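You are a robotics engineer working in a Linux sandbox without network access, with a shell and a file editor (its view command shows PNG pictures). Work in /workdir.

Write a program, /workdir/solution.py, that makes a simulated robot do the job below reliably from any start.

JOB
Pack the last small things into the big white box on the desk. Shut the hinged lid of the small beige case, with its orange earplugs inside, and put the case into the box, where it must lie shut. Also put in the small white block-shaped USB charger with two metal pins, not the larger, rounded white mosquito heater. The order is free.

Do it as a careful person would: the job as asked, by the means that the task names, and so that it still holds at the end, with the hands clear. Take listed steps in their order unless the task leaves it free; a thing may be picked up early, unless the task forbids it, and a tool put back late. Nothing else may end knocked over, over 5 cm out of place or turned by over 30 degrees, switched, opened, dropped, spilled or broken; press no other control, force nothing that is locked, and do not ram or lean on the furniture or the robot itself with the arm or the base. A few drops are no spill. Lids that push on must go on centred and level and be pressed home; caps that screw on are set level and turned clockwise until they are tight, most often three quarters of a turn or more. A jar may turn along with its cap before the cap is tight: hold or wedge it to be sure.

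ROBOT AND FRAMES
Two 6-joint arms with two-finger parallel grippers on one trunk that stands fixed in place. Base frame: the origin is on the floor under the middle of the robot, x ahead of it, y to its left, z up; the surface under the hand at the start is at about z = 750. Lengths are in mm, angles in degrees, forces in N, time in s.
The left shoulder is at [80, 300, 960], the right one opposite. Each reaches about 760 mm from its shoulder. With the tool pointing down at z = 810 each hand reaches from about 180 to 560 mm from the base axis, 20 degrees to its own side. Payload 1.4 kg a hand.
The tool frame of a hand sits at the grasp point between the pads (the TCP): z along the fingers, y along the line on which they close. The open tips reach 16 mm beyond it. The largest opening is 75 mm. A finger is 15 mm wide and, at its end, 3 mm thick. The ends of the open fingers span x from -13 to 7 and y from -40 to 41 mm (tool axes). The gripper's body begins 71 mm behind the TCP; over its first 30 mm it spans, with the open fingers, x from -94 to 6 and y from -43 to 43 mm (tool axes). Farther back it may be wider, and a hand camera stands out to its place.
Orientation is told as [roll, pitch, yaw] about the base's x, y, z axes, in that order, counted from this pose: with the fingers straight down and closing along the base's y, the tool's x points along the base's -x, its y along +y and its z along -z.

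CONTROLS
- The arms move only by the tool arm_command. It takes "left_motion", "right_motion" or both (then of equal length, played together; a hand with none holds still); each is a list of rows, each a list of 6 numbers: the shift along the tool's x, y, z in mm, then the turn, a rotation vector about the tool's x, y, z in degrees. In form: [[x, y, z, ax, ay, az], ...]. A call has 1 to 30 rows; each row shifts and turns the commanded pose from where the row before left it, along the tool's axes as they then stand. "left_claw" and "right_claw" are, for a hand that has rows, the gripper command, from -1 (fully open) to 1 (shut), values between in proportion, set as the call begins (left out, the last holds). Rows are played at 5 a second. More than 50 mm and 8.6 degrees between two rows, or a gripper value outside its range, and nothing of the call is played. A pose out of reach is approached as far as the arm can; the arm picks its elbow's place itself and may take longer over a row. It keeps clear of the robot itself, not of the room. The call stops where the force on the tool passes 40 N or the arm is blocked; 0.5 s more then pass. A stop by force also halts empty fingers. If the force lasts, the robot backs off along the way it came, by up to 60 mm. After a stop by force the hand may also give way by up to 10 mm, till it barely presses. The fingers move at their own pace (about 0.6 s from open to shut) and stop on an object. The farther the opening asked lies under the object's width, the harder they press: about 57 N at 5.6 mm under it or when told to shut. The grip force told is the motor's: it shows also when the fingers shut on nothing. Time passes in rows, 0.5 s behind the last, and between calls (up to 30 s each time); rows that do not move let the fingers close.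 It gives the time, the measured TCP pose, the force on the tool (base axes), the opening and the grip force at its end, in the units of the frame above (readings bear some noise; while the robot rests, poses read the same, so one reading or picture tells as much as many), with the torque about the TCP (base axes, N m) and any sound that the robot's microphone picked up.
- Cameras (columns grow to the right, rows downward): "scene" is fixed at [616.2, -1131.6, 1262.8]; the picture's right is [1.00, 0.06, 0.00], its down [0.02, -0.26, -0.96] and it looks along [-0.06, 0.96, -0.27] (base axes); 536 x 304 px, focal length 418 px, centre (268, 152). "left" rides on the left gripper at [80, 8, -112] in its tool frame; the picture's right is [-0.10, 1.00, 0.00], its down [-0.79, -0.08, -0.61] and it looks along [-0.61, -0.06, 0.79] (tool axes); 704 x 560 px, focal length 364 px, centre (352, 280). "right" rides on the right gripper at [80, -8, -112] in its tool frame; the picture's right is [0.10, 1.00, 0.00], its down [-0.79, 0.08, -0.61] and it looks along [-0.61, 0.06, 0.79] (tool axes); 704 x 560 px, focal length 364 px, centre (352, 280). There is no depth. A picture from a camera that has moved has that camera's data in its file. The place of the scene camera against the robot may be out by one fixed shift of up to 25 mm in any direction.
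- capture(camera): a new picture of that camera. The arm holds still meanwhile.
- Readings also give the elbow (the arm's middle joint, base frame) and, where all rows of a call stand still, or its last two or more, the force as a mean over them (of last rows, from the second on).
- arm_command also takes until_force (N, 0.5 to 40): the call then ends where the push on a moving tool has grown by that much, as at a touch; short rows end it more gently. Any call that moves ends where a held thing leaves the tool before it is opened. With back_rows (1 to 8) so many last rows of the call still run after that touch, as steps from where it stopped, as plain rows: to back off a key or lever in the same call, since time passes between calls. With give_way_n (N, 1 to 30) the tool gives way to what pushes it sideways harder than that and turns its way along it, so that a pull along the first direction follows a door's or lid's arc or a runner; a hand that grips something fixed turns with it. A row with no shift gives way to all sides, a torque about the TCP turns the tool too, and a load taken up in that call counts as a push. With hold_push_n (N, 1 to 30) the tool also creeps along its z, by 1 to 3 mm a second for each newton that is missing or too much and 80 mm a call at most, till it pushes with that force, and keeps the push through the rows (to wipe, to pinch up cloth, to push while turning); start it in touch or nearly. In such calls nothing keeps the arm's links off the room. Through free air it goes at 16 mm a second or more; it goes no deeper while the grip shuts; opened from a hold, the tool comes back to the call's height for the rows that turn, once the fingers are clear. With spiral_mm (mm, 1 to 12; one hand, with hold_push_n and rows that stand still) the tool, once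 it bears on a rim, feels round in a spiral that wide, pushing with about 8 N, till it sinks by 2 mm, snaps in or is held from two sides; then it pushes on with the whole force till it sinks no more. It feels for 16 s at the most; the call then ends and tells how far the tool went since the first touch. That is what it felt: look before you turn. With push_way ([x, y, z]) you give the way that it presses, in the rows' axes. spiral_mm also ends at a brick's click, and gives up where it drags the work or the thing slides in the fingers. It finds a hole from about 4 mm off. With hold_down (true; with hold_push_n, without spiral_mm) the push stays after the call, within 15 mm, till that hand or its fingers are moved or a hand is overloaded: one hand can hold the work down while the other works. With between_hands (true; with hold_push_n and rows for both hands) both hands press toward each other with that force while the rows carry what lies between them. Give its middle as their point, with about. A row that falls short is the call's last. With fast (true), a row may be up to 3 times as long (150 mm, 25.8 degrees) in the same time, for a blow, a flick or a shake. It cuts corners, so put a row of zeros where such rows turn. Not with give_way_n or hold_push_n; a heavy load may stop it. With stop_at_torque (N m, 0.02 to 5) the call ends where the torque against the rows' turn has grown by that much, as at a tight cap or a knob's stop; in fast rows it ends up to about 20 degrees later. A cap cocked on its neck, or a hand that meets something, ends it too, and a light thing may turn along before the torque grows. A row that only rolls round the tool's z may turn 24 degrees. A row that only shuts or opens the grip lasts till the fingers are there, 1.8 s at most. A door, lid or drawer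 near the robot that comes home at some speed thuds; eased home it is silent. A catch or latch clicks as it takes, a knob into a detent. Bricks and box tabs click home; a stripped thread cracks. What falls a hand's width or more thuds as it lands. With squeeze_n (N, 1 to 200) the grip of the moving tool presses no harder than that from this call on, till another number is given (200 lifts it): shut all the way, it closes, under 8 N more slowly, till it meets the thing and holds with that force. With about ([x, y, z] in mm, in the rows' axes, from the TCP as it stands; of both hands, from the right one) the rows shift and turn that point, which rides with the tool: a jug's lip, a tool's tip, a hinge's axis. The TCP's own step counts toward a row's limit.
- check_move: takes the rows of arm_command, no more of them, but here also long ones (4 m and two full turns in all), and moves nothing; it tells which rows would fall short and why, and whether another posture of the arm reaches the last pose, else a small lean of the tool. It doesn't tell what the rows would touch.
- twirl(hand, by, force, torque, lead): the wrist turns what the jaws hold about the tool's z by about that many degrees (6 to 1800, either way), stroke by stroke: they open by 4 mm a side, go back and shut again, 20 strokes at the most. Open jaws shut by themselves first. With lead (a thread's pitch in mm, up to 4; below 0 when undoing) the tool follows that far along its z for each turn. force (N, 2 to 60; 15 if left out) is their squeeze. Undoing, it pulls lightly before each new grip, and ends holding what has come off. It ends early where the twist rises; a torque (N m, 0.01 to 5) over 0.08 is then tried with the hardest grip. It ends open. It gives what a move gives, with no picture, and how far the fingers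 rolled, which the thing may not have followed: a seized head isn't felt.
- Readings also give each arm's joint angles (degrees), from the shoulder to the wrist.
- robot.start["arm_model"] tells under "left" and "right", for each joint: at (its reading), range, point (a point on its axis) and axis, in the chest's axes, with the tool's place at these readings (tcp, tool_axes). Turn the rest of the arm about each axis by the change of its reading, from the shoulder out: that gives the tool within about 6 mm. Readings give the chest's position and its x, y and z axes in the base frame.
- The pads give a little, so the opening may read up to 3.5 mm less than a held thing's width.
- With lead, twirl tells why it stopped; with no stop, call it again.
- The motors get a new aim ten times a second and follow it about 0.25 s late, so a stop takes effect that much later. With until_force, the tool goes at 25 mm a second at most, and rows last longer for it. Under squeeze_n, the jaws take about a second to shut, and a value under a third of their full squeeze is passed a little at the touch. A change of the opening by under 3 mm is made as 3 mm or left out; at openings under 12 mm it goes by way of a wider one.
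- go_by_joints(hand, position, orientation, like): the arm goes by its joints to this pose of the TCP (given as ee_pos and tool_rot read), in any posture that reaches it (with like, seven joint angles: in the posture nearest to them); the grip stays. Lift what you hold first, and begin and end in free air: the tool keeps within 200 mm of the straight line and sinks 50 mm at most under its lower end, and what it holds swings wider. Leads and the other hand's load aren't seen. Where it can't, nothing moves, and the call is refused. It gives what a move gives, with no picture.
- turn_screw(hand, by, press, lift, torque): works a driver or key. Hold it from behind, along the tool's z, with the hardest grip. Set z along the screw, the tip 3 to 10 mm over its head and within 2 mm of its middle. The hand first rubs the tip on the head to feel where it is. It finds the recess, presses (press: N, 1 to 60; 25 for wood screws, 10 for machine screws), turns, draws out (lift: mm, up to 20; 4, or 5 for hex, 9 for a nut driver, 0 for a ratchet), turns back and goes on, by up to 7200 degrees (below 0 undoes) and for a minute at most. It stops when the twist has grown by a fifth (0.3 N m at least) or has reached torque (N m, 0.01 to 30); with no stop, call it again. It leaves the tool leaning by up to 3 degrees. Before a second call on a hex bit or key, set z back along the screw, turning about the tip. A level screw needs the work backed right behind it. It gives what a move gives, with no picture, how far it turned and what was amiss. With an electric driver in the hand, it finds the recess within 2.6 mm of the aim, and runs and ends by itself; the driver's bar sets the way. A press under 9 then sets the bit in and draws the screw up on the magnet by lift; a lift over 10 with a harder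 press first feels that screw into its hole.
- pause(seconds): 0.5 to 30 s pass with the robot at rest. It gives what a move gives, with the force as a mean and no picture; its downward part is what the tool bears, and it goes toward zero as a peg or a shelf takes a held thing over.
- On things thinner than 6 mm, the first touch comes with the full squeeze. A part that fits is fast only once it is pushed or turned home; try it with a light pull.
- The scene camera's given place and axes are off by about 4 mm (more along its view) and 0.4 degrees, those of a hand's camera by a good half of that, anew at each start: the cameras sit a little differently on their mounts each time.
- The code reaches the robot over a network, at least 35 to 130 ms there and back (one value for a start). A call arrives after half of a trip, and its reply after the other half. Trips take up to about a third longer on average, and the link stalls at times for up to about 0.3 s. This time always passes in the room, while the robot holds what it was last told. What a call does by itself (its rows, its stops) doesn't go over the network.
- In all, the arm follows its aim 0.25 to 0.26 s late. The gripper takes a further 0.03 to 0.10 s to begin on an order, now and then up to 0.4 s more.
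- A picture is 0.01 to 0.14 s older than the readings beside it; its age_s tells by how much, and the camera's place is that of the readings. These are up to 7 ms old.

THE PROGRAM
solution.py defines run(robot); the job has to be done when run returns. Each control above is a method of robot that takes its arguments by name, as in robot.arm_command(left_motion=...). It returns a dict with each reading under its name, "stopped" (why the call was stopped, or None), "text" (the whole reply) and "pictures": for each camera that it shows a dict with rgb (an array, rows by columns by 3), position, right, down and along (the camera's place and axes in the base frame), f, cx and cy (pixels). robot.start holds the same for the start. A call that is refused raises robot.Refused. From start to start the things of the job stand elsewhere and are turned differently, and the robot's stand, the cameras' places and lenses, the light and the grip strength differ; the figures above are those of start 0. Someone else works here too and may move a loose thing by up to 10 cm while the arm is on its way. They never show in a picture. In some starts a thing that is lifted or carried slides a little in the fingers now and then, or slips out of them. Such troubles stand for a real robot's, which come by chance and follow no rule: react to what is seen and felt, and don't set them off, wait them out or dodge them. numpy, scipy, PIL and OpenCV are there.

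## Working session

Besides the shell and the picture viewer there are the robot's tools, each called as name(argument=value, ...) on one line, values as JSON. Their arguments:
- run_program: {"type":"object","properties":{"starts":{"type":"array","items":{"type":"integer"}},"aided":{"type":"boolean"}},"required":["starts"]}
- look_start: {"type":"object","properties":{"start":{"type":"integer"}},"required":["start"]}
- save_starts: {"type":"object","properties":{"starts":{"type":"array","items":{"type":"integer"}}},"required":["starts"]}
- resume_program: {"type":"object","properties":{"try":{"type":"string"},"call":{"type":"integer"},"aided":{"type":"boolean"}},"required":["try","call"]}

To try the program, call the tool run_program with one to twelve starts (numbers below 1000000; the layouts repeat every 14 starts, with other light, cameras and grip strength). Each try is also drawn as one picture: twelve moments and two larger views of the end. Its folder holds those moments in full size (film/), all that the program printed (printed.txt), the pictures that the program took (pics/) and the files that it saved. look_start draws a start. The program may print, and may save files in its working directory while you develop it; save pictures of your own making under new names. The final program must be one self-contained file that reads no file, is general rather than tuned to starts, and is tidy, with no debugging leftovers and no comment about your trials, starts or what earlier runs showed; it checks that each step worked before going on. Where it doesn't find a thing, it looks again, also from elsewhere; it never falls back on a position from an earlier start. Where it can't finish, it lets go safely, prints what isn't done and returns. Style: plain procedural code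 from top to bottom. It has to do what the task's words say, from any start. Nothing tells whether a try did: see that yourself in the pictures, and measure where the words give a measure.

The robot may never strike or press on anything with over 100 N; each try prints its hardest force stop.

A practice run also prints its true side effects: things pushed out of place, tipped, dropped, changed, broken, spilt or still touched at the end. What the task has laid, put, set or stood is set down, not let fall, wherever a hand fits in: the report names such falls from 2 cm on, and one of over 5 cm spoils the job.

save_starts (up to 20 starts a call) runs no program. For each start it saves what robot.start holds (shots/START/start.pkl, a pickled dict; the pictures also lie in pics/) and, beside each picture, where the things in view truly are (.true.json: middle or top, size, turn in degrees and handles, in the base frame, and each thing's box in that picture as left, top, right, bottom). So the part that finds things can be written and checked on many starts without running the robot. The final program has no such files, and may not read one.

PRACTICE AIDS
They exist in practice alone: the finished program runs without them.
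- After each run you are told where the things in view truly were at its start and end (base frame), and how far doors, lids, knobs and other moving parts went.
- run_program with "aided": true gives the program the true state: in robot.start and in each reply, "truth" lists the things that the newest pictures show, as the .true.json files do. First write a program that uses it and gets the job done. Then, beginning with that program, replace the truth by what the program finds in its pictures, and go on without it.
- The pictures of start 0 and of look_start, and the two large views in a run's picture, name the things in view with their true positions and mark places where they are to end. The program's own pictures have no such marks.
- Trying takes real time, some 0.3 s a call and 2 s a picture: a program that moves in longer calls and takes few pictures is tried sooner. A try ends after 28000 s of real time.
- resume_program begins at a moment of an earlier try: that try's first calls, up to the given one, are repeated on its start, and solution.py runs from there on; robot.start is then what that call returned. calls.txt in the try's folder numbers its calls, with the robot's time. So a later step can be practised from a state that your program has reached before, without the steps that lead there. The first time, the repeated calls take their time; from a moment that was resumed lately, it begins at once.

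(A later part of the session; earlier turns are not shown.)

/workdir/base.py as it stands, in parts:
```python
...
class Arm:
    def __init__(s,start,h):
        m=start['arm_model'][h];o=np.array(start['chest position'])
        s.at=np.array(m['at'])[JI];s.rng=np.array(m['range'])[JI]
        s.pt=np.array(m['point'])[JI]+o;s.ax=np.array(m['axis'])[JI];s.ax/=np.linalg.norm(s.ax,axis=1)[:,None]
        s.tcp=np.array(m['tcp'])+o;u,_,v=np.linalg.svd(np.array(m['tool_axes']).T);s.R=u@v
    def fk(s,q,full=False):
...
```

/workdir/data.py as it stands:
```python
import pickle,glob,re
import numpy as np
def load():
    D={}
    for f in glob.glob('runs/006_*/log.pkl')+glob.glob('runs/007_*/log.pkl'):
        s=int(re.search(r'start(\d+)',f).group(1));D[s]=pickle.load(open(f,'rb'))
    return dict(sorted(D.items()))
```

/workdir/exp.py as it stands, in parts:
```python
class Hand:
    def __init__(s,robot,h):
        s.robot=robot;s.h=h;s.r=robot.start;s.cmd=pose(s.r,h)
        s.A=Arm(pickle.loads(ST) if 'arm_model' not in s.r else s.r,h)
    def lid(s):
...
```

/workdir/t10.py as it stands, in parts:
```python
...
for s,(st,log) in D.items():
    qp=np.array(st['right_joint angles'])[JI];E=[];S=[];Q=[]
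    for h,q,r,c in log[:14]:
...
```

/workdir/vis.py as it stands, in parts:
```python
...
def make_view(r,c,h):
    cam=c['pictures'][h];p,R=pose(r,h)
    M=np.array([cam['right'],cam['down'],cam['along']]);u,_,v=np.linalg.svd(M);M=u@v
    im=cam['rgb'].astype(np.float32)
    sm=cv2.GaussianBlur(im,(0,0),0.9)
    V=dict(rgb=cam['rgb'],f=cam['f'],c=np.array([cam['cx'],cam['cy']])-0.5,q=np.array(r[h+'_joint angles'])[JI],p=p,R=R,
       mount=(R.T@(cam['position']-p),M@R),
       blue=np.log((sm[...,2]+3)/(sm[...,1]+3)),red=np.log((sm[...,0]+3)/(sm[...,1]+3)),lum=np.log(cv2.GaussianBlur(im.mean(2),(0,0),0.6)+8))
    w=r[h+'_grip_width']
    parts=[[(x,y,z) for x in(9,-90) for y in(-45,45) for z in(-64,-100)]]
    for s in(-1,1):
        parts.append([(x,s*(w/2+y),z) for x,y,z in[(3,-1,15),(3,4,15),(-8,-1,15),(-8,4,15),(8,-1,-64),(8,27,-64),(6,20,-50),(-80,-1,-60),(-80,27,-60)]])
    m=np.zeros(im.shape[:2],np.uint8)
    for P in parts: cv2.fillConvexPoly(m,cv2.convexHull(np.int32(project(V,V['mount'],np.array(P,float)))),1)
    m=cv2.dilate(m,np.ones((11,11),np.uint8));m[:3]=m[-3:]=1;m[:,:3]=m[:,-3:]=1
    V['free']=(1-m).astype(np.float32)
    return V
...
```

```bash
mkdir -p /workdir/src && cd /workdir/src && cat > p1_geometry.py <<'E'
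"""Shut the earplug case and pack it and the USB charger into the white box.

The arm's readings are off by some degrees, so the box, whose size is known, serves as a
calibration target: every picture that shows its edges refines a model of where the hand
really is. Things are found by fitting their outlines, and moves are checked against a
sphere model of the hand before they are made. Lengths are in mm, angles in degrees.
"""
import cv2
import numpy as np
from scipy.optimize import least_squares
from scipy.spatial.transform import Rotation

DESK = 750.0
UP = np.array([0.0, 0.0, 1.0])
BOX = np.array([228.0, 303.0, 125.0])
WALL = 3.0
TRAY = (40.0, 52.0, 15.0)
LID = (40.0, 52.0, 6.0)
HINGE = np.array([21.0, 0.0, 15.0])
BLOCK = (36.0, 28.0, 26.0)
PIN_LENGTH = 16.0

JOINTS = [0, 1, 3, 4, 5, 6]
# Expected size of each calibration term: the joints' offsets, gains and bends, the
# camera's shift and turn on its mount, and the height and tilt of the stand.
CAL_SPREAD = np.r_[0.01, 3, 3, 4, 3, 4, 0.4, 1, 1, 1, 0.5, 0.3, 0.1, 0.5, 0.5, 0.4, 0.2, 0.1,
                   1.3, 1.3, 1.3, 0.2, 0.2, 0.2, 10, 1.2, 1.2]


# ---------------------------------------------------------------- geometry and kinematics

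def turn(axis, degrees):
    """Rotation matrices about one unit axis."""
    a = np.radians(np.asarray(degrees, float))[..., None, None]
    x, y, z = axis
    k = np.array([[0, -z, y], [z, 0, -x], [-y, x, 0]])
    return np.eye(3) + np.sin(a) * k + (1 - np.cos(a)) * (k @ k)


def rotation(vector):
    return Rotation.from_rotvec(np.radians(vector)).as_matrix()


def rotation_vector(matrix):
    return np.degrees(Rotation.from_matrix(matrix).as_rotvec())


def flip(matrix):
    return np.swapaxes(matrix, -1, -2)


def apply(matrix, vector):
    return (matrix @ np.asarray(vector)[..., None])[..., 0]


def wrap(angle, period=360.0):
    return (angle + period / 2) % period - period / 2


def tool_axes(heading, lean, roll=0.0):
    """Tool axes with the fingers leaning from straight down toward the heading."""
    return turn(UP, heading) @ turn((0, 1, 0), -np.asarray(lean)) @ turn((1, 0, 0), roll) @ np.diag([-1.0, 1, -1])


def on_desk(place):
    """Origin and axes of something that stands on the desk at (x, y, yaw)."""
    place = np.asarray(place, float)
    return place[..., :3] * [1, 1, 0] + DESK * UP, turn(UP, place[..., 2])


def new_arm(robot, hand, reply):
    model = robot.start["arm_model"][hand]
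    side = 1 if hand == "left" else -1
    chest = np.array(robot.start["chest position"])
    axes = np.array(model["axis"])[JOINTS]
    arm = {"robot": robot, "hand": hand, "side": side, "reply": reply,
           "at": np.array(model["at"])[JOINTS], "range": np.array(model["range"], float)[JOINTS],
           "points": np.array(model["point"])[JOINTS] + chest,
           "axes": axes / np.linalg.norm(axes, axis=1)[:, None],
           "tcp": np.array(model["tcp"]) + chest,
           "tool": Rotation.from_matrix(np.array(model["tool_axes"]).T).as_matrix(),
           "middle": np.array([-20.0 * side, 45, 60, 45, 90, 0]),
           "cal": np.zeros(len(CAL_SPREAD)), "views": [], "boxes": [], "things": {}, "load": None}
    arm["range"] += [2, -2]
    arm["range"][2, 0] = 24  # the elbow is never stretched straight
    arm["home"] = arm["aim"] = joints(arm)
    arm["slack"] = np.zeros(6)
    return arm


def joints(arm):
    return np.array(arm["reply"][arm["hand"] + "_joint angles"])[JOINTS]


def grip_width(arm):
    return arm["reply"][arm["hand"] + "_grip_width"]


def chain(arm, q):
    """The tool's pose as the robot reads it at joint angles q, and each joint's point and axis."""
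    R = np.broadcast_to(np.eye(3), q.shape[:-1] + (3, 3))
    t = np.zeros(q.shape[:-1] + (3,))
    points, axes = [], []
    for i, (point, axis) in enumerate(zip(arm["points"], arm["axes"])):
        points.append(R @ point + t)
        axes.append(R @ axis)
        R = R @ turn(axis, q[..., i] - arm["at"][i])
        t = points[-1] - R @ point
    return R @ arm["tcp"] + t, R @ arm["tool"], np.stack(points, -2), np.stack(axes, -2)


def true_chain(arm, q, cal):
    """The same as chain, but where the arm really is according to a calibration."""
    u = (q - arm["middle"]) / 45
    p, R, points, axes = chain(arm, q + cal[:6] + cal[6:12] * u + cal[12:18] * u * u)
    tilt = rotation([cal[25], cal[26], 0])
    pivot = np.array([500, 0, DESK])
    shift = pivot - tilt @ pivot + cal[24] * UP
    return p @ tilt.T + shift, tilt @ R, points @ tilt.T + shift, axes @ tilt.T


def hand_pose(arm):
    return true_chain(arm, joints(arm), arm["cal"])[:2]


def solve(arm, p, R, seed=None):
    """Joint angles that really bring the tool to the poses (p, R), and whether they do."""
    shape = np.broadcast_shapes(np.shape(p)[:-1], np.shape(R)[:-2])
    R = np.broadcast_to(R, shape + (3, 3))
    q = np.zeros(shape + (6,)) + (arm["middle"] if seed is None else seed)
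    for _ in range(40):
        p_now, R_now, points, axes = true_chain(arm, q, arm["cal"])
        twist = rotation_vector((R @ flip(R_now)).reshape(-1, 3, 3)).reshape(shape + (3,))
        error = np.concatenate([p - p_now, 200 * np.radians(twist)], -1)
        if np.abs(error).max() < 0.05:
            break
        J = np.concatenate([np.cross(axes, p_now[..., None, :] - points), 200 * axes], -1)
        step = np.degrees(np.linalg.solve(J @ flip(J) + 4 * np.eye(6), J @ error[..., None])[..., 0])
        step *= np.minimum(1, 20 / (np.abs(step).max(-1, keepdims=True) + 1e-9))
        q = np.clip(q + step, *arm["range"].T)
    return q, np.abs(error).max(-1) < 0.5


E
cat > p2_box.py <<'E'
# ---------------------------------------------------------------- pictures

def project(view, camera, points):
    eye, axes = camera
    local = (points - eye) @ axes.T
    return local[..., :2] / np.maximum(local[..., 2:], 5) * view["f"] + view["centre"]


def sample(image, pixels):
    grid = np.clip(pixels, -9, 2000).astype(np.float32).reshape(len(pixels), -1, 2)
    return cv2.remap(image, grid, None, cv2.INTER_LINEAR, borderMode=cv2.BORDER_CONSTANT).reshape(pixels.shape[:-1])


def cover(view, camera, bodies, grow):
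    """Mask of the pixels that these convex bodies take up."""
    mask = np.zeros(view["blue"].shape, np.uint8)
    for points in bodies:
        pixels = np.clip(project(view, camera, np.array(points, float)), -5000, 5000)
        cv2.fillConvexPoly(mask, cv2.convexHull(np.int32(np.rint(pixels))), 1)
    return cv2.dilate(mask, np.ones((2 * grow + 1, 2 * grow + 1), np.uint8)) > 0


def make_view(arm, picture):
    """Colour maps of a hand camera's picture, its place on the hand, and what the hand hides."""
    p, R = chain(arm, joints(arm))[:2]
    axes = Rotation.from_matrix([picture["right"], picture["down"], picture["along"]]).as_matrix()
    rgb = cv2.GaussianBlur(picture["rgb"].astype(np.float32), (0, 0), 0.8) + 3
    view = {"q": joints(arm), "f": picture["f"], "centre": np.array([picture["cx"], picture["cy"]]) - 0.5,
            "mount": (R.T @ (picture["position"] - p), axes @ R), "rgb": rgb,
            "blue": np.log(rgb[..., 2] / rgb[..., 1]), "red": np.log(rgb[..., 0] / rgb[..., 1]),
            "light": np.log(cv2.GaussianBlur(picture["rgb"].mean(2, np.float32), (0, 0), 0.6) + 8)}
    finger = [(3, -1, 15), (3, 4, 15), (-8, -1, 15), (-8, 4, 15), (8, -1, -64), (8, 27, -64), (6, 20, -50),
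              (-80, -1, -60), (-80, 27, -60)]
    bodies = [[(x, y, z) for x in (9, -90) for y in (-45, 45) for z in (-64, -100)]]
    bodies += [[(x, s * (grip_width(arm) / 2 + y), z) for x, y, z in finger] for s in (-1, 1)]
    if arm["load"] is not None:
        bodies.append(arm["load"])
    hidden = cover(view, view["mount"], bodies, 5)
    hidden[:3] = hidden[-3:] = hidden[:, :3] = hidden[:, -3:] = True
    view["free"] = np.float32(~hidden)
    lit = ~hidden & (rgb[..., 1] > 30)
    view["wood"] = min(np.percentile(view["blue"][lit], 10), -0.6) if lit.any() else -1.0
    view["pale"] = rgb[..., 2] - np.exp(view["wood"]) * rgb[..., 1]
    return view


def cameras(arm, q, mount, cal):
    """Place and axes (rows: right, down, along) of the hand's camera at joint angles q."""
    p, R = true_chain(arm, q, cal)[:2]
    return p + R @ (cal[18:21] + mount[0]), mount[1] @ flip(R @ rotation(cal[21:24]))


def camera_of(arm, view):
    return cameras(arm, view["q"], view["mount"], arm["cal"])


def seen_from(camera, place):
    """The camera in the frame of something that stands on the desk."""
    origin, axes = on_desk(place)
    return apply(flip(axes), camera[0] - origin), camera[1] @ axes


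# ---------------------------------------------------------------- the box and the calibration

CORNERS = np.array([[-1, -1, 0], [1, -1, 0], [1, 1, 0], [-1, 1, 0]], float)


def box_edges(eye):
    """The edges in view: the bright rim, and the steps from wood to white round the walls."""
    top = BOX[2] * UP
    foot, rim = CORNERS * BOX / 2, CORNERS * (BOX - WALL) / 2 + top
    seen = [(eye - foot[i]) @ (CORNERS[i] + CORNERS[(i + 1) % 4]) > 5 for i in range(4)]
    edges = []
    for i in range(4):
        j = (i + 1) % 4
        if eye[2] > BOX[2] + 15 or seen[i]:
            edges.append((rim[i], rim[j], True))
        if seen[i]:
            edges.append((foot[j], foot[i], False))
        if seen[i] and not seen[i - 1]:
            edges.append((foot[i], foot[i] + top, False))
        if seen[i] and not seen[j]:
            edges.append((foot[j] + top, foot[j], False))
    return edges


def trace_box(view, camera, reach):
    """Finds the box's edges within reach pixels of where the camera expects them.

    Gives rows of (point on the box, normal and offset of its line in the picture, weight),
    the summed weight of the edges found, and the most that this sum could be.
    """
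    marks, score, possible = [], 0.0, 0.0
    offsets = np.linspace(-reach, reach, 41)
    first, last = np.mgrid[:41, :41]
    for a, b, is_rim in box_edges(camera[0]):
        points = a + np.linspace(0.04, 0.96, 60)[:, None] * (b - a)
        pixels, depth = project(view, camera, points), (points - camera[0]) @ camera[1][2]
        shown = (sample(view["free"], pixels) > 0.99) & (depth > 20)
        points, pixels, depth = points[shown], pixels[shown], depth[shown]
        length = np.linalg.norm(pixels[-1] - pixels[0]) if len(pixels) >= 8 else 0
        if length < 25:
            continue
        along = (pixels[-1] - pixels[0]) / length
        normal = np.array([-along[1], along[0]])
        share = (pixels - pixels[0]) @ along / length
        grid = pixels[:, None] + offsets[:, None] * normal
        if is_rim:
            aside = (1.5 + 0.56 * WALL * view["f"] / depth)[:, None, None] * normal
            beside = np.maximum(sample(view["light"], grid + aside), sample(view["light"], grid - aside))
            response = (sample(view["light"], grid) - beside) / 0.25
        else:
            response = (sample(view["blue"], grid + 1.5 * normal) - sample(view["blue"], grid - 1.5 * normal)) / 0.5
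        response = np.sqrt(np.clip(response, 0, 1) * sample(view["free"], grid))
        line = np.rint(first[..., None] * (1 - share) + last[..., None] * share).astype(int)
        votes = response[np.arange(len(share)), line].mean(-1) - 0.02 * np.abs(first - last) * reach / length
        i, j = np.unravel_index(votes.argmax(), votes.shape)
        size = min(1, np.sqrt(len(share) / 30 * length / 120))
        possible += size
        if votes[i, j] < 0.4:
            continue
        peak = np.maximum(votes - 0.9 * votes[i, j], 0) * (np.abs(first - i) + np.abs(last - j) < 14)
        for end, index in ((0, first), (-1, last)):
            offset = (peak * offsets[index]).sum() / peak.sum()
            marks.append(np.r_[points[end], normal, pixels[end] @ normal + offset, votes[i, j] * size])
        score += votes[i, j] * size
    return np.array(marks).reshape(-1, 7), score, possible


def mark_errors(pixels, marks):
    return ((pixels * marks[:, 3:5]).sum(1) - marks[:, 5]) * marks[:, 6]


def follow_box(view, camera, box, reaches=(30, 15, 6, 3)):
    """Nudges the camera till the outline of a box near this place lies on the picture's edges."""
    eye, axes = seen_from(camera, box)
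    nudge = np.zeros(6)

    def nudged(x):
        return eye + x[:3], rotation(x[3:]) @ axes

    for reach in reaches:
        marks, score, possible = trace_box(view, nudged(nudge), reach)
        if not len(marks):
            break
        nudge = least_squares(lambda x: np.r_[2 * mark_errors(project(view, nudged(x), marks[:, :3]), marks),
                                              x / [20, 20, 20, 5, 5, 5]], nudge, loss="soft_l1", max_nfev=30).x
    return {"box": np.array(box, float), "marks": marks, "score": score, "possible": possible}


def search_box(view, camera):
    """Tries the box everywhere on the desk: white where its walls are, wood just in front of them."""
    white = np.float32((view["blue"] > view["wood"] / 2) & (view["light"] > np.log(40))) * 2 - 1
    white = cv2.GaussianBlur(white * view["free"], (0, 0), 3)
    places = np.mgrid[520:960:20, -360:361:20, -90:90:7.5].reshape(3, -1).T
    eyes, axes = seen_from(camera, places)
    share = np.linspace(0.03, 0.97, 8)[:, None]

    def whiteness(points):
        local = (points - eyes[:, None]) @ flip(axes)
        return sample(white, local[..., :2] / np.maximum(local[..., 2:], 5) * view["f"] + view["centre"]).mean(1)

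    merit = np.zeros(len(places))
    for a, b in zip(CORNERS, np.roll(CORNERS, -1, 0)):
        wall = (a + share * (b - a)) * BOX / 2
        facing = (eyes - wall[0]) @ (a + b) > 5
        inside = whiteness(np.concatenate([wall + height * UP for height in (15, 60, 110)]))
        merit += inside * np.where(facing, 1, 0.4) + facing * (-whiteness(wall + 10 * (a + b)) - 1)
        merit -= facing * 0.2 * np.maximum(whiteness(np.array([wall[0] + 12 * (a - b), wall[-1] + 12 * (b - a)])
                                                     + 15 * UP), 0)
    fits = []
    for _ in range(8):
        place = places[merit.argmax()]
        fits.append(follow_box(view, camera, place, (40, 30, 15, 6, 3)))
        merit[(np.abs(places[:, :2] - place[:2]).max(1) < 35) & (np.abs(wrap(places[:, 2] - place[2], 180)) < 12)] = -9
    return max(fits, key=lambda fit: fit["score"])


def calibrate(arm, views, boxes):
    """The calibration and the box's places (one for each time it was moved) that best explain the views."""
    marks = np.concatenate([view["marks"] for view in views])
    owner = np.concatenate([[k] * len(view["marks"]) for k, view in enumerate(views)])
    q, stand = np.array([view["q"] for view in views]), [view["stand"] for view in views]
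    boxes, count = np.array(boxes), len(CAL_SPREAD)

    def errors(x):
        places = x[count:].reshape(-1, 3)
        eyes, axes = seen_from(cameras(arm, q, views[0]["mount"], x[:count] * CAL_SPREAD), places[stand])
        local = apply(axes[owner], marks[:, :3] - eyes[owner])
        pixels = local[:, :2] / np.maximum(local[:, 2:], 5) * views[0]["f"] + views[0]["centre"]
        miss = mark_errors(pixels, marks)
        return np.r_[miss / (1 + miss ** 2 / 4) ** 0.25, x[:count], (places - boxes).ravel() / 100]

    fit = least_squares(errors, np.r_[arm["cal"] / CAL_SPREAD, boxes.ravel()], max_nfev=30, x_scale="jac")
    return fit.x[:count] * CAL_SPREAD, list(fit.x[count:].reshape(-1, 3)), fit.cost


def learn(arm, view):
    """Uses the box's edges in a view to refine the calibration. Tells whether they were found."""
    camera = camera_of(arm, view)
    fit = {"score": 0, "possible": 9}
    if arm["boxes"]:
        fit = follow_box(view, camera, arm["boxes"][-1], (30, 15, 6, 3) if len(arm["views"]) < 5 else (12, 6, 3))
    if fit["score"] < 0.55 * fit["possible"] and fit["possible"] > 2.5:
        other = search_box(view, camera)
        if other["score"] > max(3.2, fit["score"] + 0.5):
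            fit = other
    log("  box %.1f of %.1f" % (fit["score"], fit["possible"]))  #D
    if fit["score"] < max(1.8, 0.5 * fit["possible"]):
        return False
    entry = {key: view[key] for key in ("q", "mount", "f", "centre")}
    entry["marks"] = fit["marks"]
    options = []
    if arm["boxes"]:
        if abs(wrap(fit["box"][2] - arm["boxes"][-1][2])) > 90:
            entry["marks"] = fit["marks"] * [-1, -1, 1, 1, 1, 1, 1]
            fit["box"][2] = wrap(fit["box"][2] + 180)
        options.append(arm["boxes"])
    if fit["score"] > 2.8:
        options.append(arm["boxes"] + [fit["box"]])
    for boxes in options:
        entry["stand"] = len(boxes) - 1
        cal, boxes, cost = calibrate(arm, arm["views"] + [entry], boxes)
        log("  cost %.1f -> %.1f" % (arm.get("cost", 0), cost), np.round(boxes[-1], 1), len(boxes))  #D
        if cost < arm.get("cost", 0) + 20:
            arm.update(cal=cal, boxes=boxes, cost=cost, views=arm["views"] + [entry])
            return True
    return False


E
cd /workdir && cat > dev.py <<'E'
"""offline loader of the parts"""
import glob,types,pickle,re,numpy as np
np.set_printoptions(precision=1,suppress=True,linewidth=200)
def source(): return ''.join(open(f).read() for f in sorted(glob.glob('/workdir/src/p*.py')))
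def module(verbose=True):
    m=types.ModuleType('m');exec(compile(source(),'/tmp/all.py','exec'),m.__dict__);open('/tmp/all.py','w').write(source())
    m.log=print if verbose else (lambda *a:None)
    return m
def fake(st): return types.SimpleNamespace(start=st)
E
cat > t11.py <<'E'
from dev import *
from data import load
import time
m=module(False);D=load()
for s,(st,log) in D.items():
    arm=m.new_arm(fake(st),'right',st);o=''
    for k in (0,1,2,3,4,5,6,9,12,13):
        arm['reply']=log[k][2];V=m.make_view(arm,log[k][3]['pictures']['right'])
        t=time.time();f=m.search_box(V,m.camera_of(arm,V))
        o+=' | %d %d %d %.1f/%.1f'%(*f['box'],f['score'],f['possible'])
    print(s,o,'%.1fs'%(time.time()-t),'%.2f'%V['wood'])
E
python3 t11.py
```

```text
0  | 720 -100 22 4.4/5.6 | 740 -60 0 5.8/7.0 | 740 -60 0 5.5/6.6 | 760 -80 -15 5.6/7.0 | 740 -100 0 4.9/5.8 | 720 -60 0 5.2/7.2 | 760 -20 -82 2.1/3.4 | 740 -40 0 3.5/5.0 | 740 -60 0 5.5/7.0 | 840 0 -82 1.7/5.0 0.4s -0.60
2  | 800 -360 75 0.6/7.0 | 800 -80 -7 4.3/5.6 | 780 -40 -7 5.3/6.6 | 800 0 -7 4.9/5.9 | 800 0 -7 3.4/4.2 | 800 -20 0 3.4/5.3 | 760 20 7 2.8/4.2 | 740 -60 0 1.0/3.5 | 800 40 0 4.8/6.3 | 840 -20 -82 2.6/6.7 0.2s -0.60
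3  | 700 -80 15 4.4/4.8 | 720 -60 15 6.0/6.8 | 740 -20 7 6.2/6.9 | 740 -20 -7 5.3/6.4 | 720 -40 7 4.5/5.0 | 680 -20 -7 4.9/6.5 | 720 -20 7 3.7/4.4 | 700 -60 -7 1.9/3.0 | 740 -20 7 6.1/7.0 | 920 -200 7 0.0/6.4 0.2s -0.60
4  | 720 -60 7 3.9/5.0 | 740 -40 0 5.6/7.0 | 720 -40 7 4.8/6.5 | 760 -60 -30 5.6/6.9 | 740 -40 -7 3.8/5.0 | 720 -40 -7 4.3/7.0 | 740 -20 0 2.6/4.2 | 720 -60 0 3.4/4.9 | 740 0 0 5.6/7.0 | 820 -20 7 3.2/4.0 0.3s -0.60
5  | 720 -60 7 2.3/5.9 | 740 -80 0 4.0/7.0 | 740 -40 -7 4.0/6.5 | 760 -60 -22 1.8/6.1 | 740 -40 -7 3.0/5.0 | 720 -40 -15 2.8/6.9 | 700 -260 82 0.0/2.8 | 720 -20 0 3.0/4.9 | 740 0 0 4.0/7.0 | 820 -20 0 0.6/7.0 0.2s -0.60
7  | 860 -360 82 0.0/7.0 | 700 -20 -22 5.8/6.7 | 740 -60 0 6.2/7.0 | 740 -20 0 5.4/6.4 | 740 -60 -7 4.4/5.0 | 720 -20 -15 5.0/6.3 | 740 -20 0 3.6/4.4 | 720 -80 -7 2.8/3.5 | 740 20 0 5.9/7.0 | 860 -40 -75 0.9/6.0 0.3s -0.60
9  | 680 -140 0 1.2/5.6 | 720 -40 -7 4.6/6.6 | 720 -20 0 5.1/7.0 | 780 -140 -82 0.4/5.0 | 740 -20 -7 3.6/5.0 | 740 0 -7 3.8/6.1 | 740 0 0 2.9/4.5 | 720 -60 -7 1.8/3.0 | 740 0 -7 4.7/7.0 | 820 -20 0 3.2/4.0 0.3s -0.60
11  | 680 -60 7 3.8/5.0 | 700 -60 7 4.7/6.8 | 740 -20 7 5.1/7.0 | 700 -20 -60 2.2/5.9 | 760 -20 82 2.5/6.0 | 680 -40 -7 3.7/6.7 | 700 0 0 2.4/4.1 | 720 -40 7 2.8/4.8 | 720 0 7 4.8/7.0 | 880 -220 -90 0.7/7.0 0.2s -0.60
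13  | 700 -80 7 4.4/5.5 | 720 0 0 5.8/7.0 | 720 -40 0 5.9/7.0 | 740 -60 -15 5.4/6.6 | 720 -60 7 4.2/5.0 | 700 -180 7 4.7/6.7 | 720 -40 0 2.8/4.1 | 700 -100 7 4.2/5.8 | 720 -40 -7 5.6/7.0 | 800 -20 -7 3.5/4.0 0.2s -0.60
```

```bash
cd /workdir && cat > t12.py <<'E'
from dev import *
from data import load
import cv2
m=module(False);D=load();ims=[]
for s,(st,log) in D.items():
    arm=m.new_arm(fake(st),'right',st);o=[]
    for k in range(14):
        arm['reply']=log[k][2];V=m.make_view(arm,log[k][3]['pictures']['right']);o.append(V['wood']*10)
        if k in(0,3) and s in(2,5,7,9,11,13):
            w=(V['blue']>V['wood']/2)&(V['light']>np.log(40))&(V['free']>0)
            im=log[k][3]['pictures']['right']['rgb'][:400,:,::-1].copy()
            im[cv2.morphologyEx(np.uint8(w),cv2.MORPH_GRADIENT,np.ones((3,3)))>0]=(255,0,255)
            ims.append(cv2.resize(im,None,fx=.6,fy=.6,interpolation=cv2.INTER_AREA))
    print(s,np.array(o))
cv2.imwrite('m.png',np.vstack([np.hstack(ims[i:i+4]) for i in range(0,12,4)]))
E
python3 t12.py
```

```text
0 [-6.9 -6.9 -6.9 -7.  -6.4 -6.8 -7.1 -7.  -6.6 -7.  -7.  -6.9 -6.9 -6. ]Traceback (most recent call last):
  File "/workdir/t12.py", line 12, in <module>
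    im[cv2.morphologyEx(np.uint8(w),cv2.MORPH_GRADIENT,np.ones((3,3)))>0]=(255,0,255)
    ~~^^^^^^^^^^^^^^^^^^^^^^^^^^^^^^^^^^^^^^^^^^^^^^^^^^^^^^^^^^^^^^^^^^^
IndexError: boolean index did not match indexed array along axis 0; size of axis is 400 but size of corresponding boolean axis is 560
```

View /workdir/m.png

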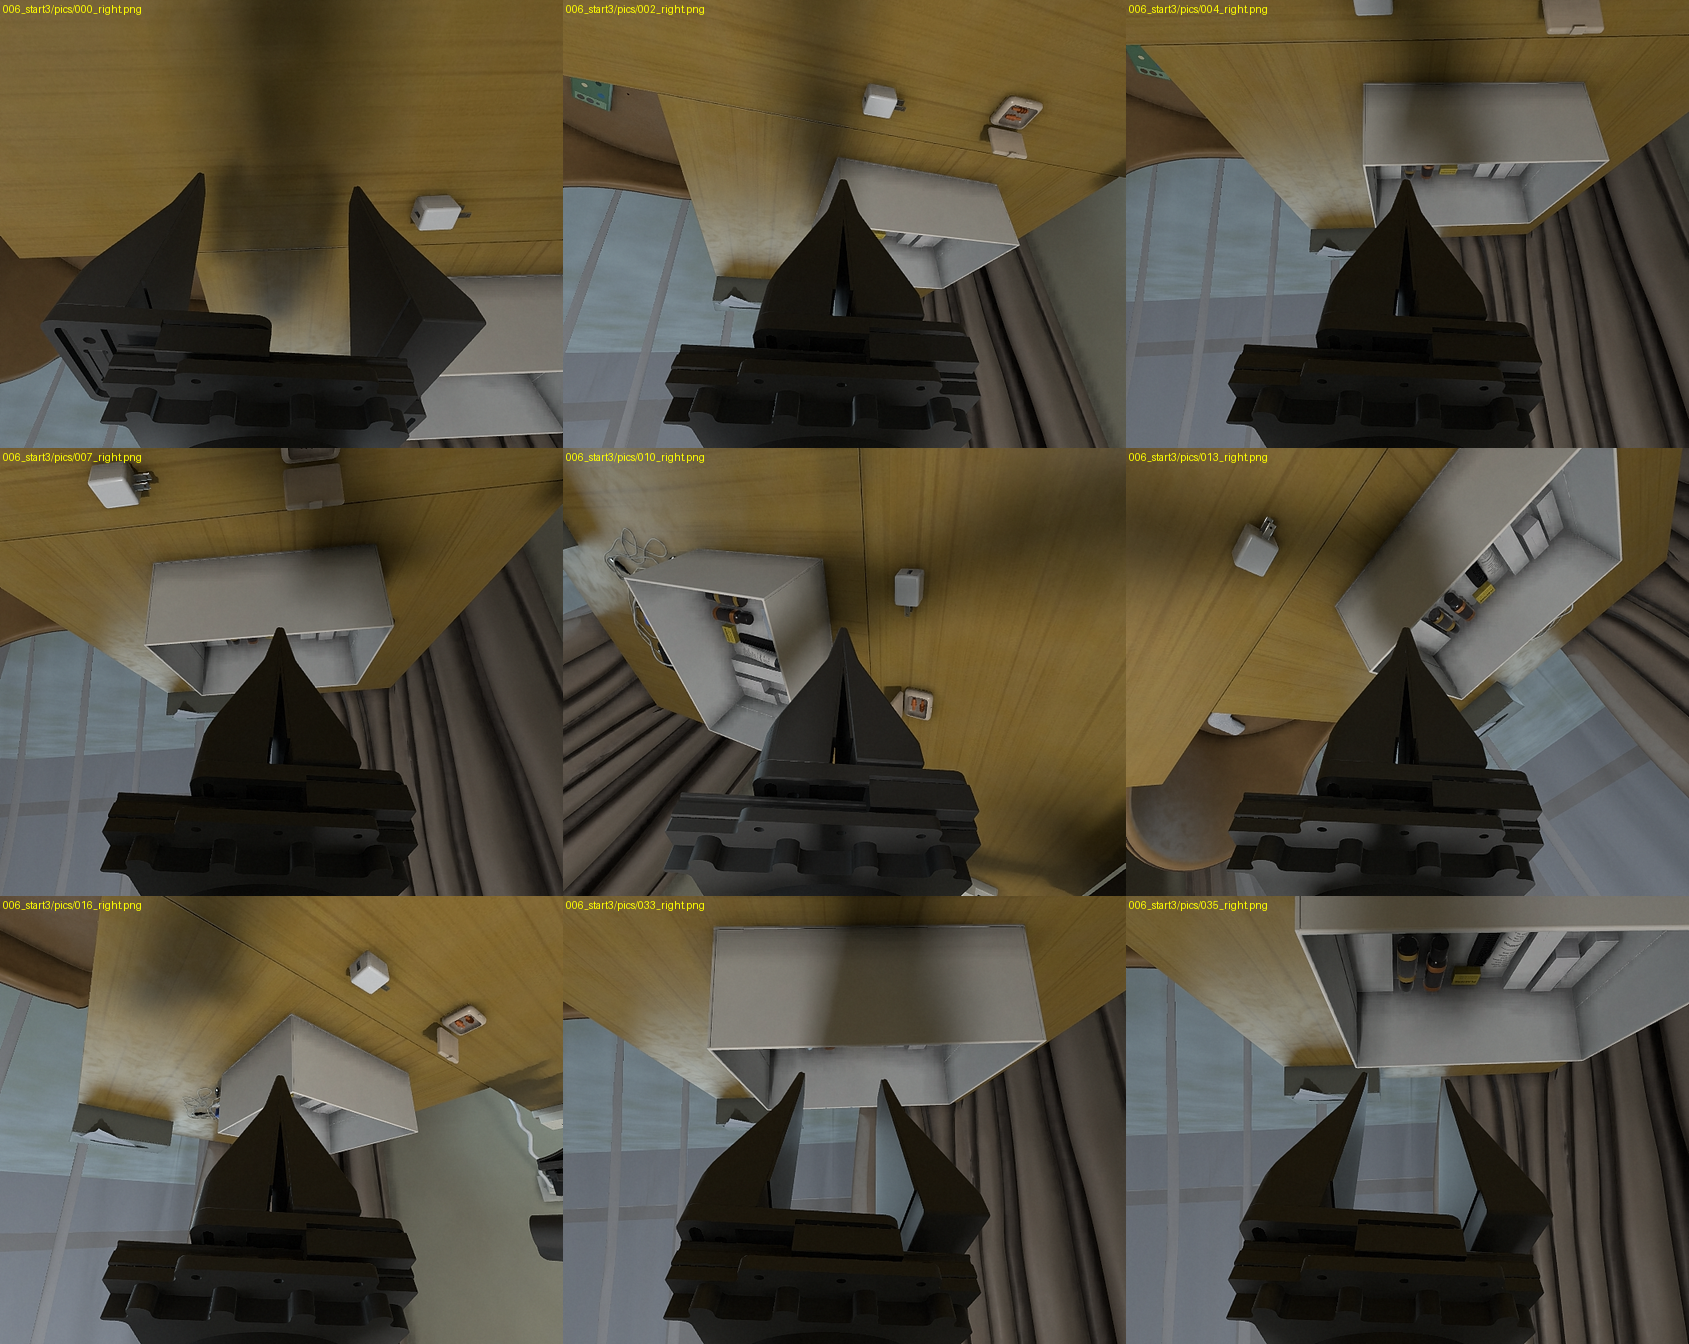

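```bash
cd /workdir && sed -i 's/np.uint8(w),/np.uint8(w[:400]),/' t12.py && python3 t12.py
```

```text
0 [-6.9 -6.9 -6.9 -7.  -6.4 -6.8 -7.1 -7.  -6.6 -7.  -7.  -6.9 -6.9 -6. ]
2 [-6.8 -6.8 -6.9 -6.9 -6.4 -6.8 -7.1 -7.2 -6.8 -7.1 -7.2 -6.7 -6.8 -6. ]
3 [-7.4 -7.3 -7.6 -7.4 -7.1 -7.1 -7.6 -7.6 -7.2 -7.5 -7.7 -7.4 -6.7 -6. ]
4 [-7.4 -7.2 -7.5 -7.5 -6.6 -7.3 -7.5 -7.7 -7.2 -7.5 -7.6 -7.2 -7.3 -6. ]
5 [-7.2 -7.1 -7.4 -7.3 -6.7 -7.2 -7.6 -7.7 -7.3 -7.6 -7.6 -7.2 -7.1 -6. ]
7 [-6.3 -6.2 -6.3 -6.3 -6.  -6.1 -6.4 -6.6 -6.1 -6.3 -6.4 -6.1 -6.  -6. ]
9 [-7.6 -7.5 -7.7 -7.3 -6.4 -7.5 -7.7 -7.5 -7.2 -7.7 -7.8 -7.3 -7.4 -6. ]
11 [-7.4 -7.4 -7.6 -7.6 -7.  -7.3 -7.7 -7.7 -7.3 -7.5 -7.7 -7.3 -6.  -6. ]
13 [-7.7 -7.4 -7.6 -7.6 -7.1 -7.5 -7.7 -7.6 -7.4 -7.8 -7.9 -7.4 -6.1 -6. ]
```

View /workdir/m.png

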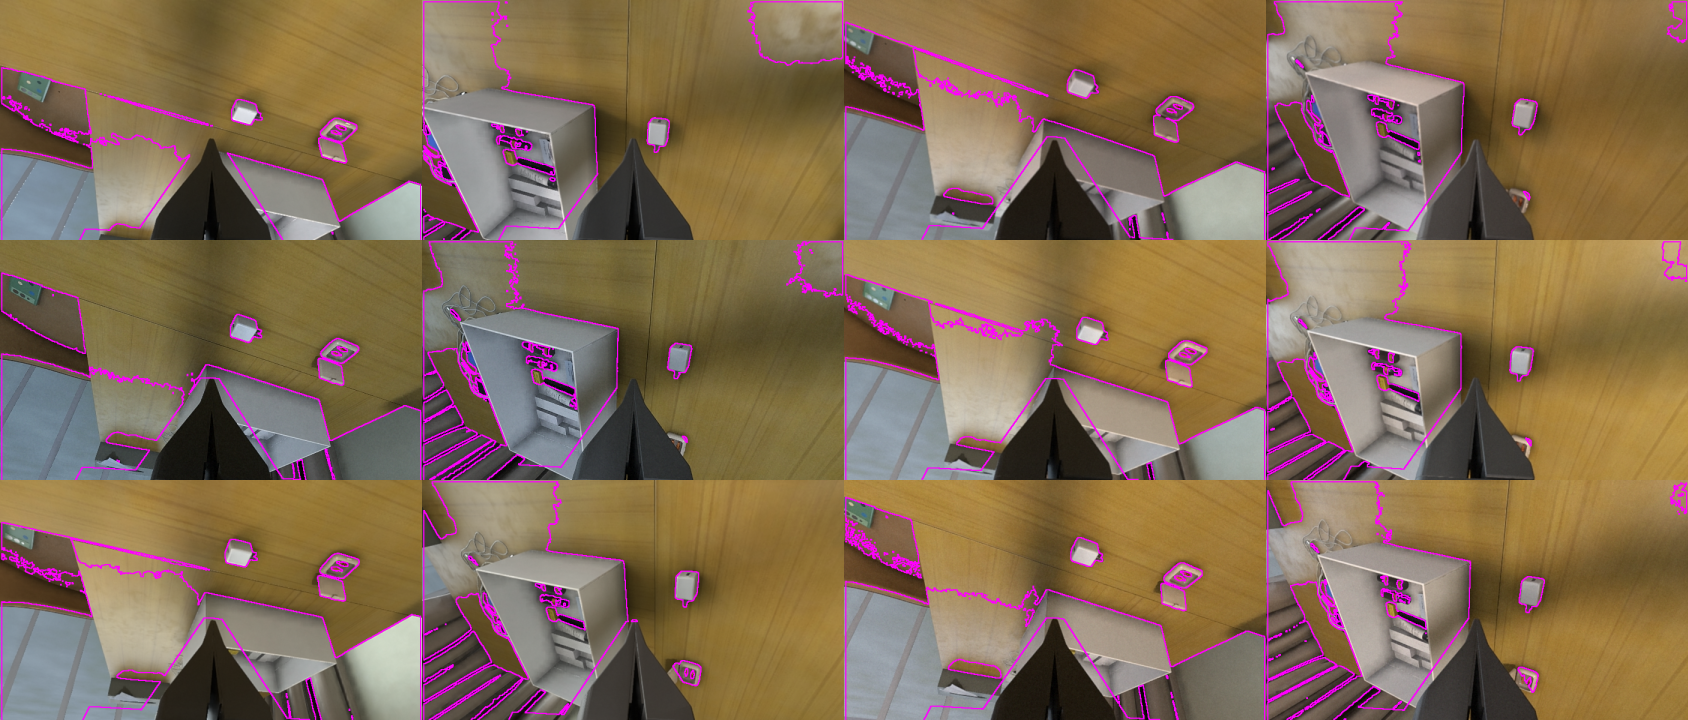

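```bash
cd /workdir && python3 - <<'E'
import re
f='src/p2_box.py';s=open(f).read()
a=s.index('def search_box');b=s.index('def calibrate')
s=s[:a]+'''def search_box(view, camera):
    """Tries the box everywhere on the desk, and traces it where its walls, foot and rim fit best."""
    def near(mask):
        distance = cv2.distanceTransform(np.uint8(~mask), cv2.DIST_L2, 3)
        return np.exp(-distance / 10) * view["free"]

    window = np.ones((7, 7), np.uint8)
    lit = (view["light"] > np.log(35)) & (view["free"] > 0)
    white = (view["blue"] > view["wood"] + 0.35) & lit
    steps = near(white & (cv2.morphologyEx(view["blue"], cv2.MORPH_GRADIENT, window) > 0.3))
    ridges = near(white & (cv2.morphologyEx(view["light"], cv2.MORPH_TOPHAT, window) > 0.12))
    white = cv2.GaussianBlur((2 * np.float32(white) - 1) * view["free"], (0, 0), 3)
    places = np.mgrid[520:960:20, -360:361:20, -90:90:7.5].reshape(3, -1).T
    eyes, axes = seen_from(camera, places)

    def mean_at(image, points):
        local = (points - eyes[:, None]) @ flip(axes)
        return sample(image, local[..., :2] / np.maximum(local[..., 2:], 5) * view["f"] + view["centre"]).mean(1)

    merit = np.zeros(len(places))
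    for a, b in zip(CORNERS, np.roll(CORNERS, -1, 0)):
        foot = np.linspace(a, b, 10) * BOX / 2
        facing = (eyes - foot[0]) @ (a + b) > 5
        merit += 0.5 * mean_at(white, foot + 60 * UP) + mean_at(ridges, foot + BOX[2] * UP)
        merit += facing * (mean_at(steps, foot) - np.maximum(mean_at(white, foot + 12 * (a + b)), -0.5) - 0.5)
    fits = []
    for _ in range(12):
        place = places[merit.argmax()]
        fits.append(follow_box(view, camera, place, (40, 30, 15, 6, 3)))
        merit[(np.abs(places[:, :2] - place[:2]).max(1) < 35) & (np.abs(wrap(places[:, 2] - place[2], 180)) < 12)] = -9
    return max(fits, key=lambda fit: fit["score"])


'''+s[b:]
s=s.replace('''    view["wood"] = min(np.percentile(view["blue"][lit], 10), -0.6) if lit.any() else -1.0
''','''    if lit.any():
        arm["wood"] = min(arm["wood"], np.percentile(view["blue"][lit], 15))
    view["wood"] = arm["wood"]
''')
open(f,'w').write(s)
f='src/p1_geometry.py';s=open(f).read()
s=s.replace('''"things": {}, "load": None}''','''"things": {}, "load": None,
           "wood": -0.4}''')
open(f,'w').write(s)
E
python3 t11.py
```

```text
0  | 720 -80 22 4.4/5.6 | 740 -60 15 5.8/7.0 | 740 -60 0 5.5/6.6 | 760 -100 -15 5.6/7.0 | 740 -60 15 4.9/5.8 | 720 -60 -15 5.2/7.2 | 740 -60 7 2.2/2.5 | 740 -40 0 3.5/5.0 | 740 -60 -15 5.5/7.0 | 780 -80 -15 3.8/4.3 0.6s -0.69
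2  | 820 100 -15 2.9/3.6 | 820 0 0 4.3/5.6 | 780 -60 -7 5.3/6.6 | 780 20 7 4.9/5.9 | 800 0 -7 3.4/4.2 | 800 20 0 3.4/5.3 | 940 260 -60 2.9/4.0 | 820 160 -67 0.9/1.7 | 800 20 -7 4.8/6.3 | 800 -20 -7 3.7/4.9 0.3s -0.70
3  | 680 -60 0 4.4/4.8 | 720 0 0 6.0/6.8 | 700 -20 0 6.2/6.9 | 760 -20 -15 5.3/6.4 | 720 0 7 4.5/5.0 | 700 -100 22 4.9/6.5 | 700 40 7 3.7/4.4 | 720 0 0 1.9/3.0 | 720 0 -15 6.1/7.0 | 800 -60 82 2.9/4.2 0.4s -0.74
4  | 720 -60 7 3.9/5.0 | 700 -40 -7 5.6/7.0 | 720 -20 15 4.8/6.5 | 740 -20 7 5.6/6.9 | 740 -40 -7 3.8/5.0 | 720 -40 7 4.3/7.0 | 740 -20 7 2.6/4.2 | 700 -60 0 3.4/4.9 | 740 20 0 5.6/7.0 | 800 -40 -7 3.2/4.0 0.4s -0.73
5  | 720 -120 0 2.3/6.0 | 740 -60 7 4.0/7.0 | 740 -20 7 4.0/6.5 | 760 -80 -22 3.9/6.9 | 740 -40 -7 3.0/5.0 | 740 -40 -7 2.8/6.9 | 740 -40 0 2.0/3.9 | 680 -20 0 3.0/4.9 | 740 -20 -7 4.0/7.0 | 800 -20 -7 2.9/4.0 0.4s -0.74
7  | 720 -20 -22 4.0/4.5 | 720 -20 -22 5.8/6.7 | 720 -60 -7 6.2/7.0 | 740 -20 0 5.4/6.4 | 740 0 7 4.4/5.0 | 740 -20 -22 5.0/6.3 | 740 -20 0 3.6/4.4 | 720 -80 -7 2.8/3.5 | 740 20 -7 5.9/7.0 | 800 0 7 3.6/4.0 0.5s -0.63
9  | 780 40 82 3.3/4.3 | 740 -60 0 4.6/6.6 | 720 0 15 5.1/7.0 | 740 0 0 4.8/6.1 | 740 -20 -7 3.6/5.0 | 740 -20 15 3.9/6.2 | 680 0 0 2.9/4.5 | 780 20 -82 1.8/4.0 | 740 0 -15 4.7/7.0 | 780 -20 -7 3.2/4.0 0.5s -0.75
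11  | 700 -80 15 3.8/5.0 | 700 -80 0 4.7/6.8 | 740 -60 7 5.1/7.0 | 720 -20 0 5.0/6.5 | 740 40 -82 2.5/6.0 | 680 -20 -15 3.7/6.7 | 740 0 -82 1.9/4.3 | 720 -60 22 2.8/4.8 | 720 20 7 4.8/7.0 | 800 -60 82 1.9/4.3 0.4s -0.75
13  | 700 -60 22 4.4/5.5 | 700 -20 0 5.8/7.0 | 720 0 -15 5.9/7.0 | 740 -40 -7 5.4/6.6 | 720 -40 0 4.2/5.0 | 720 -80 22 5.3/6.9 | 720 -20 0 2.8/4.1 | 680 -20 0 4.2/5.8 | 720 0 0 5.6/7.0 | 780 -60 0 3.5/4.0 0.5s -0.76
```

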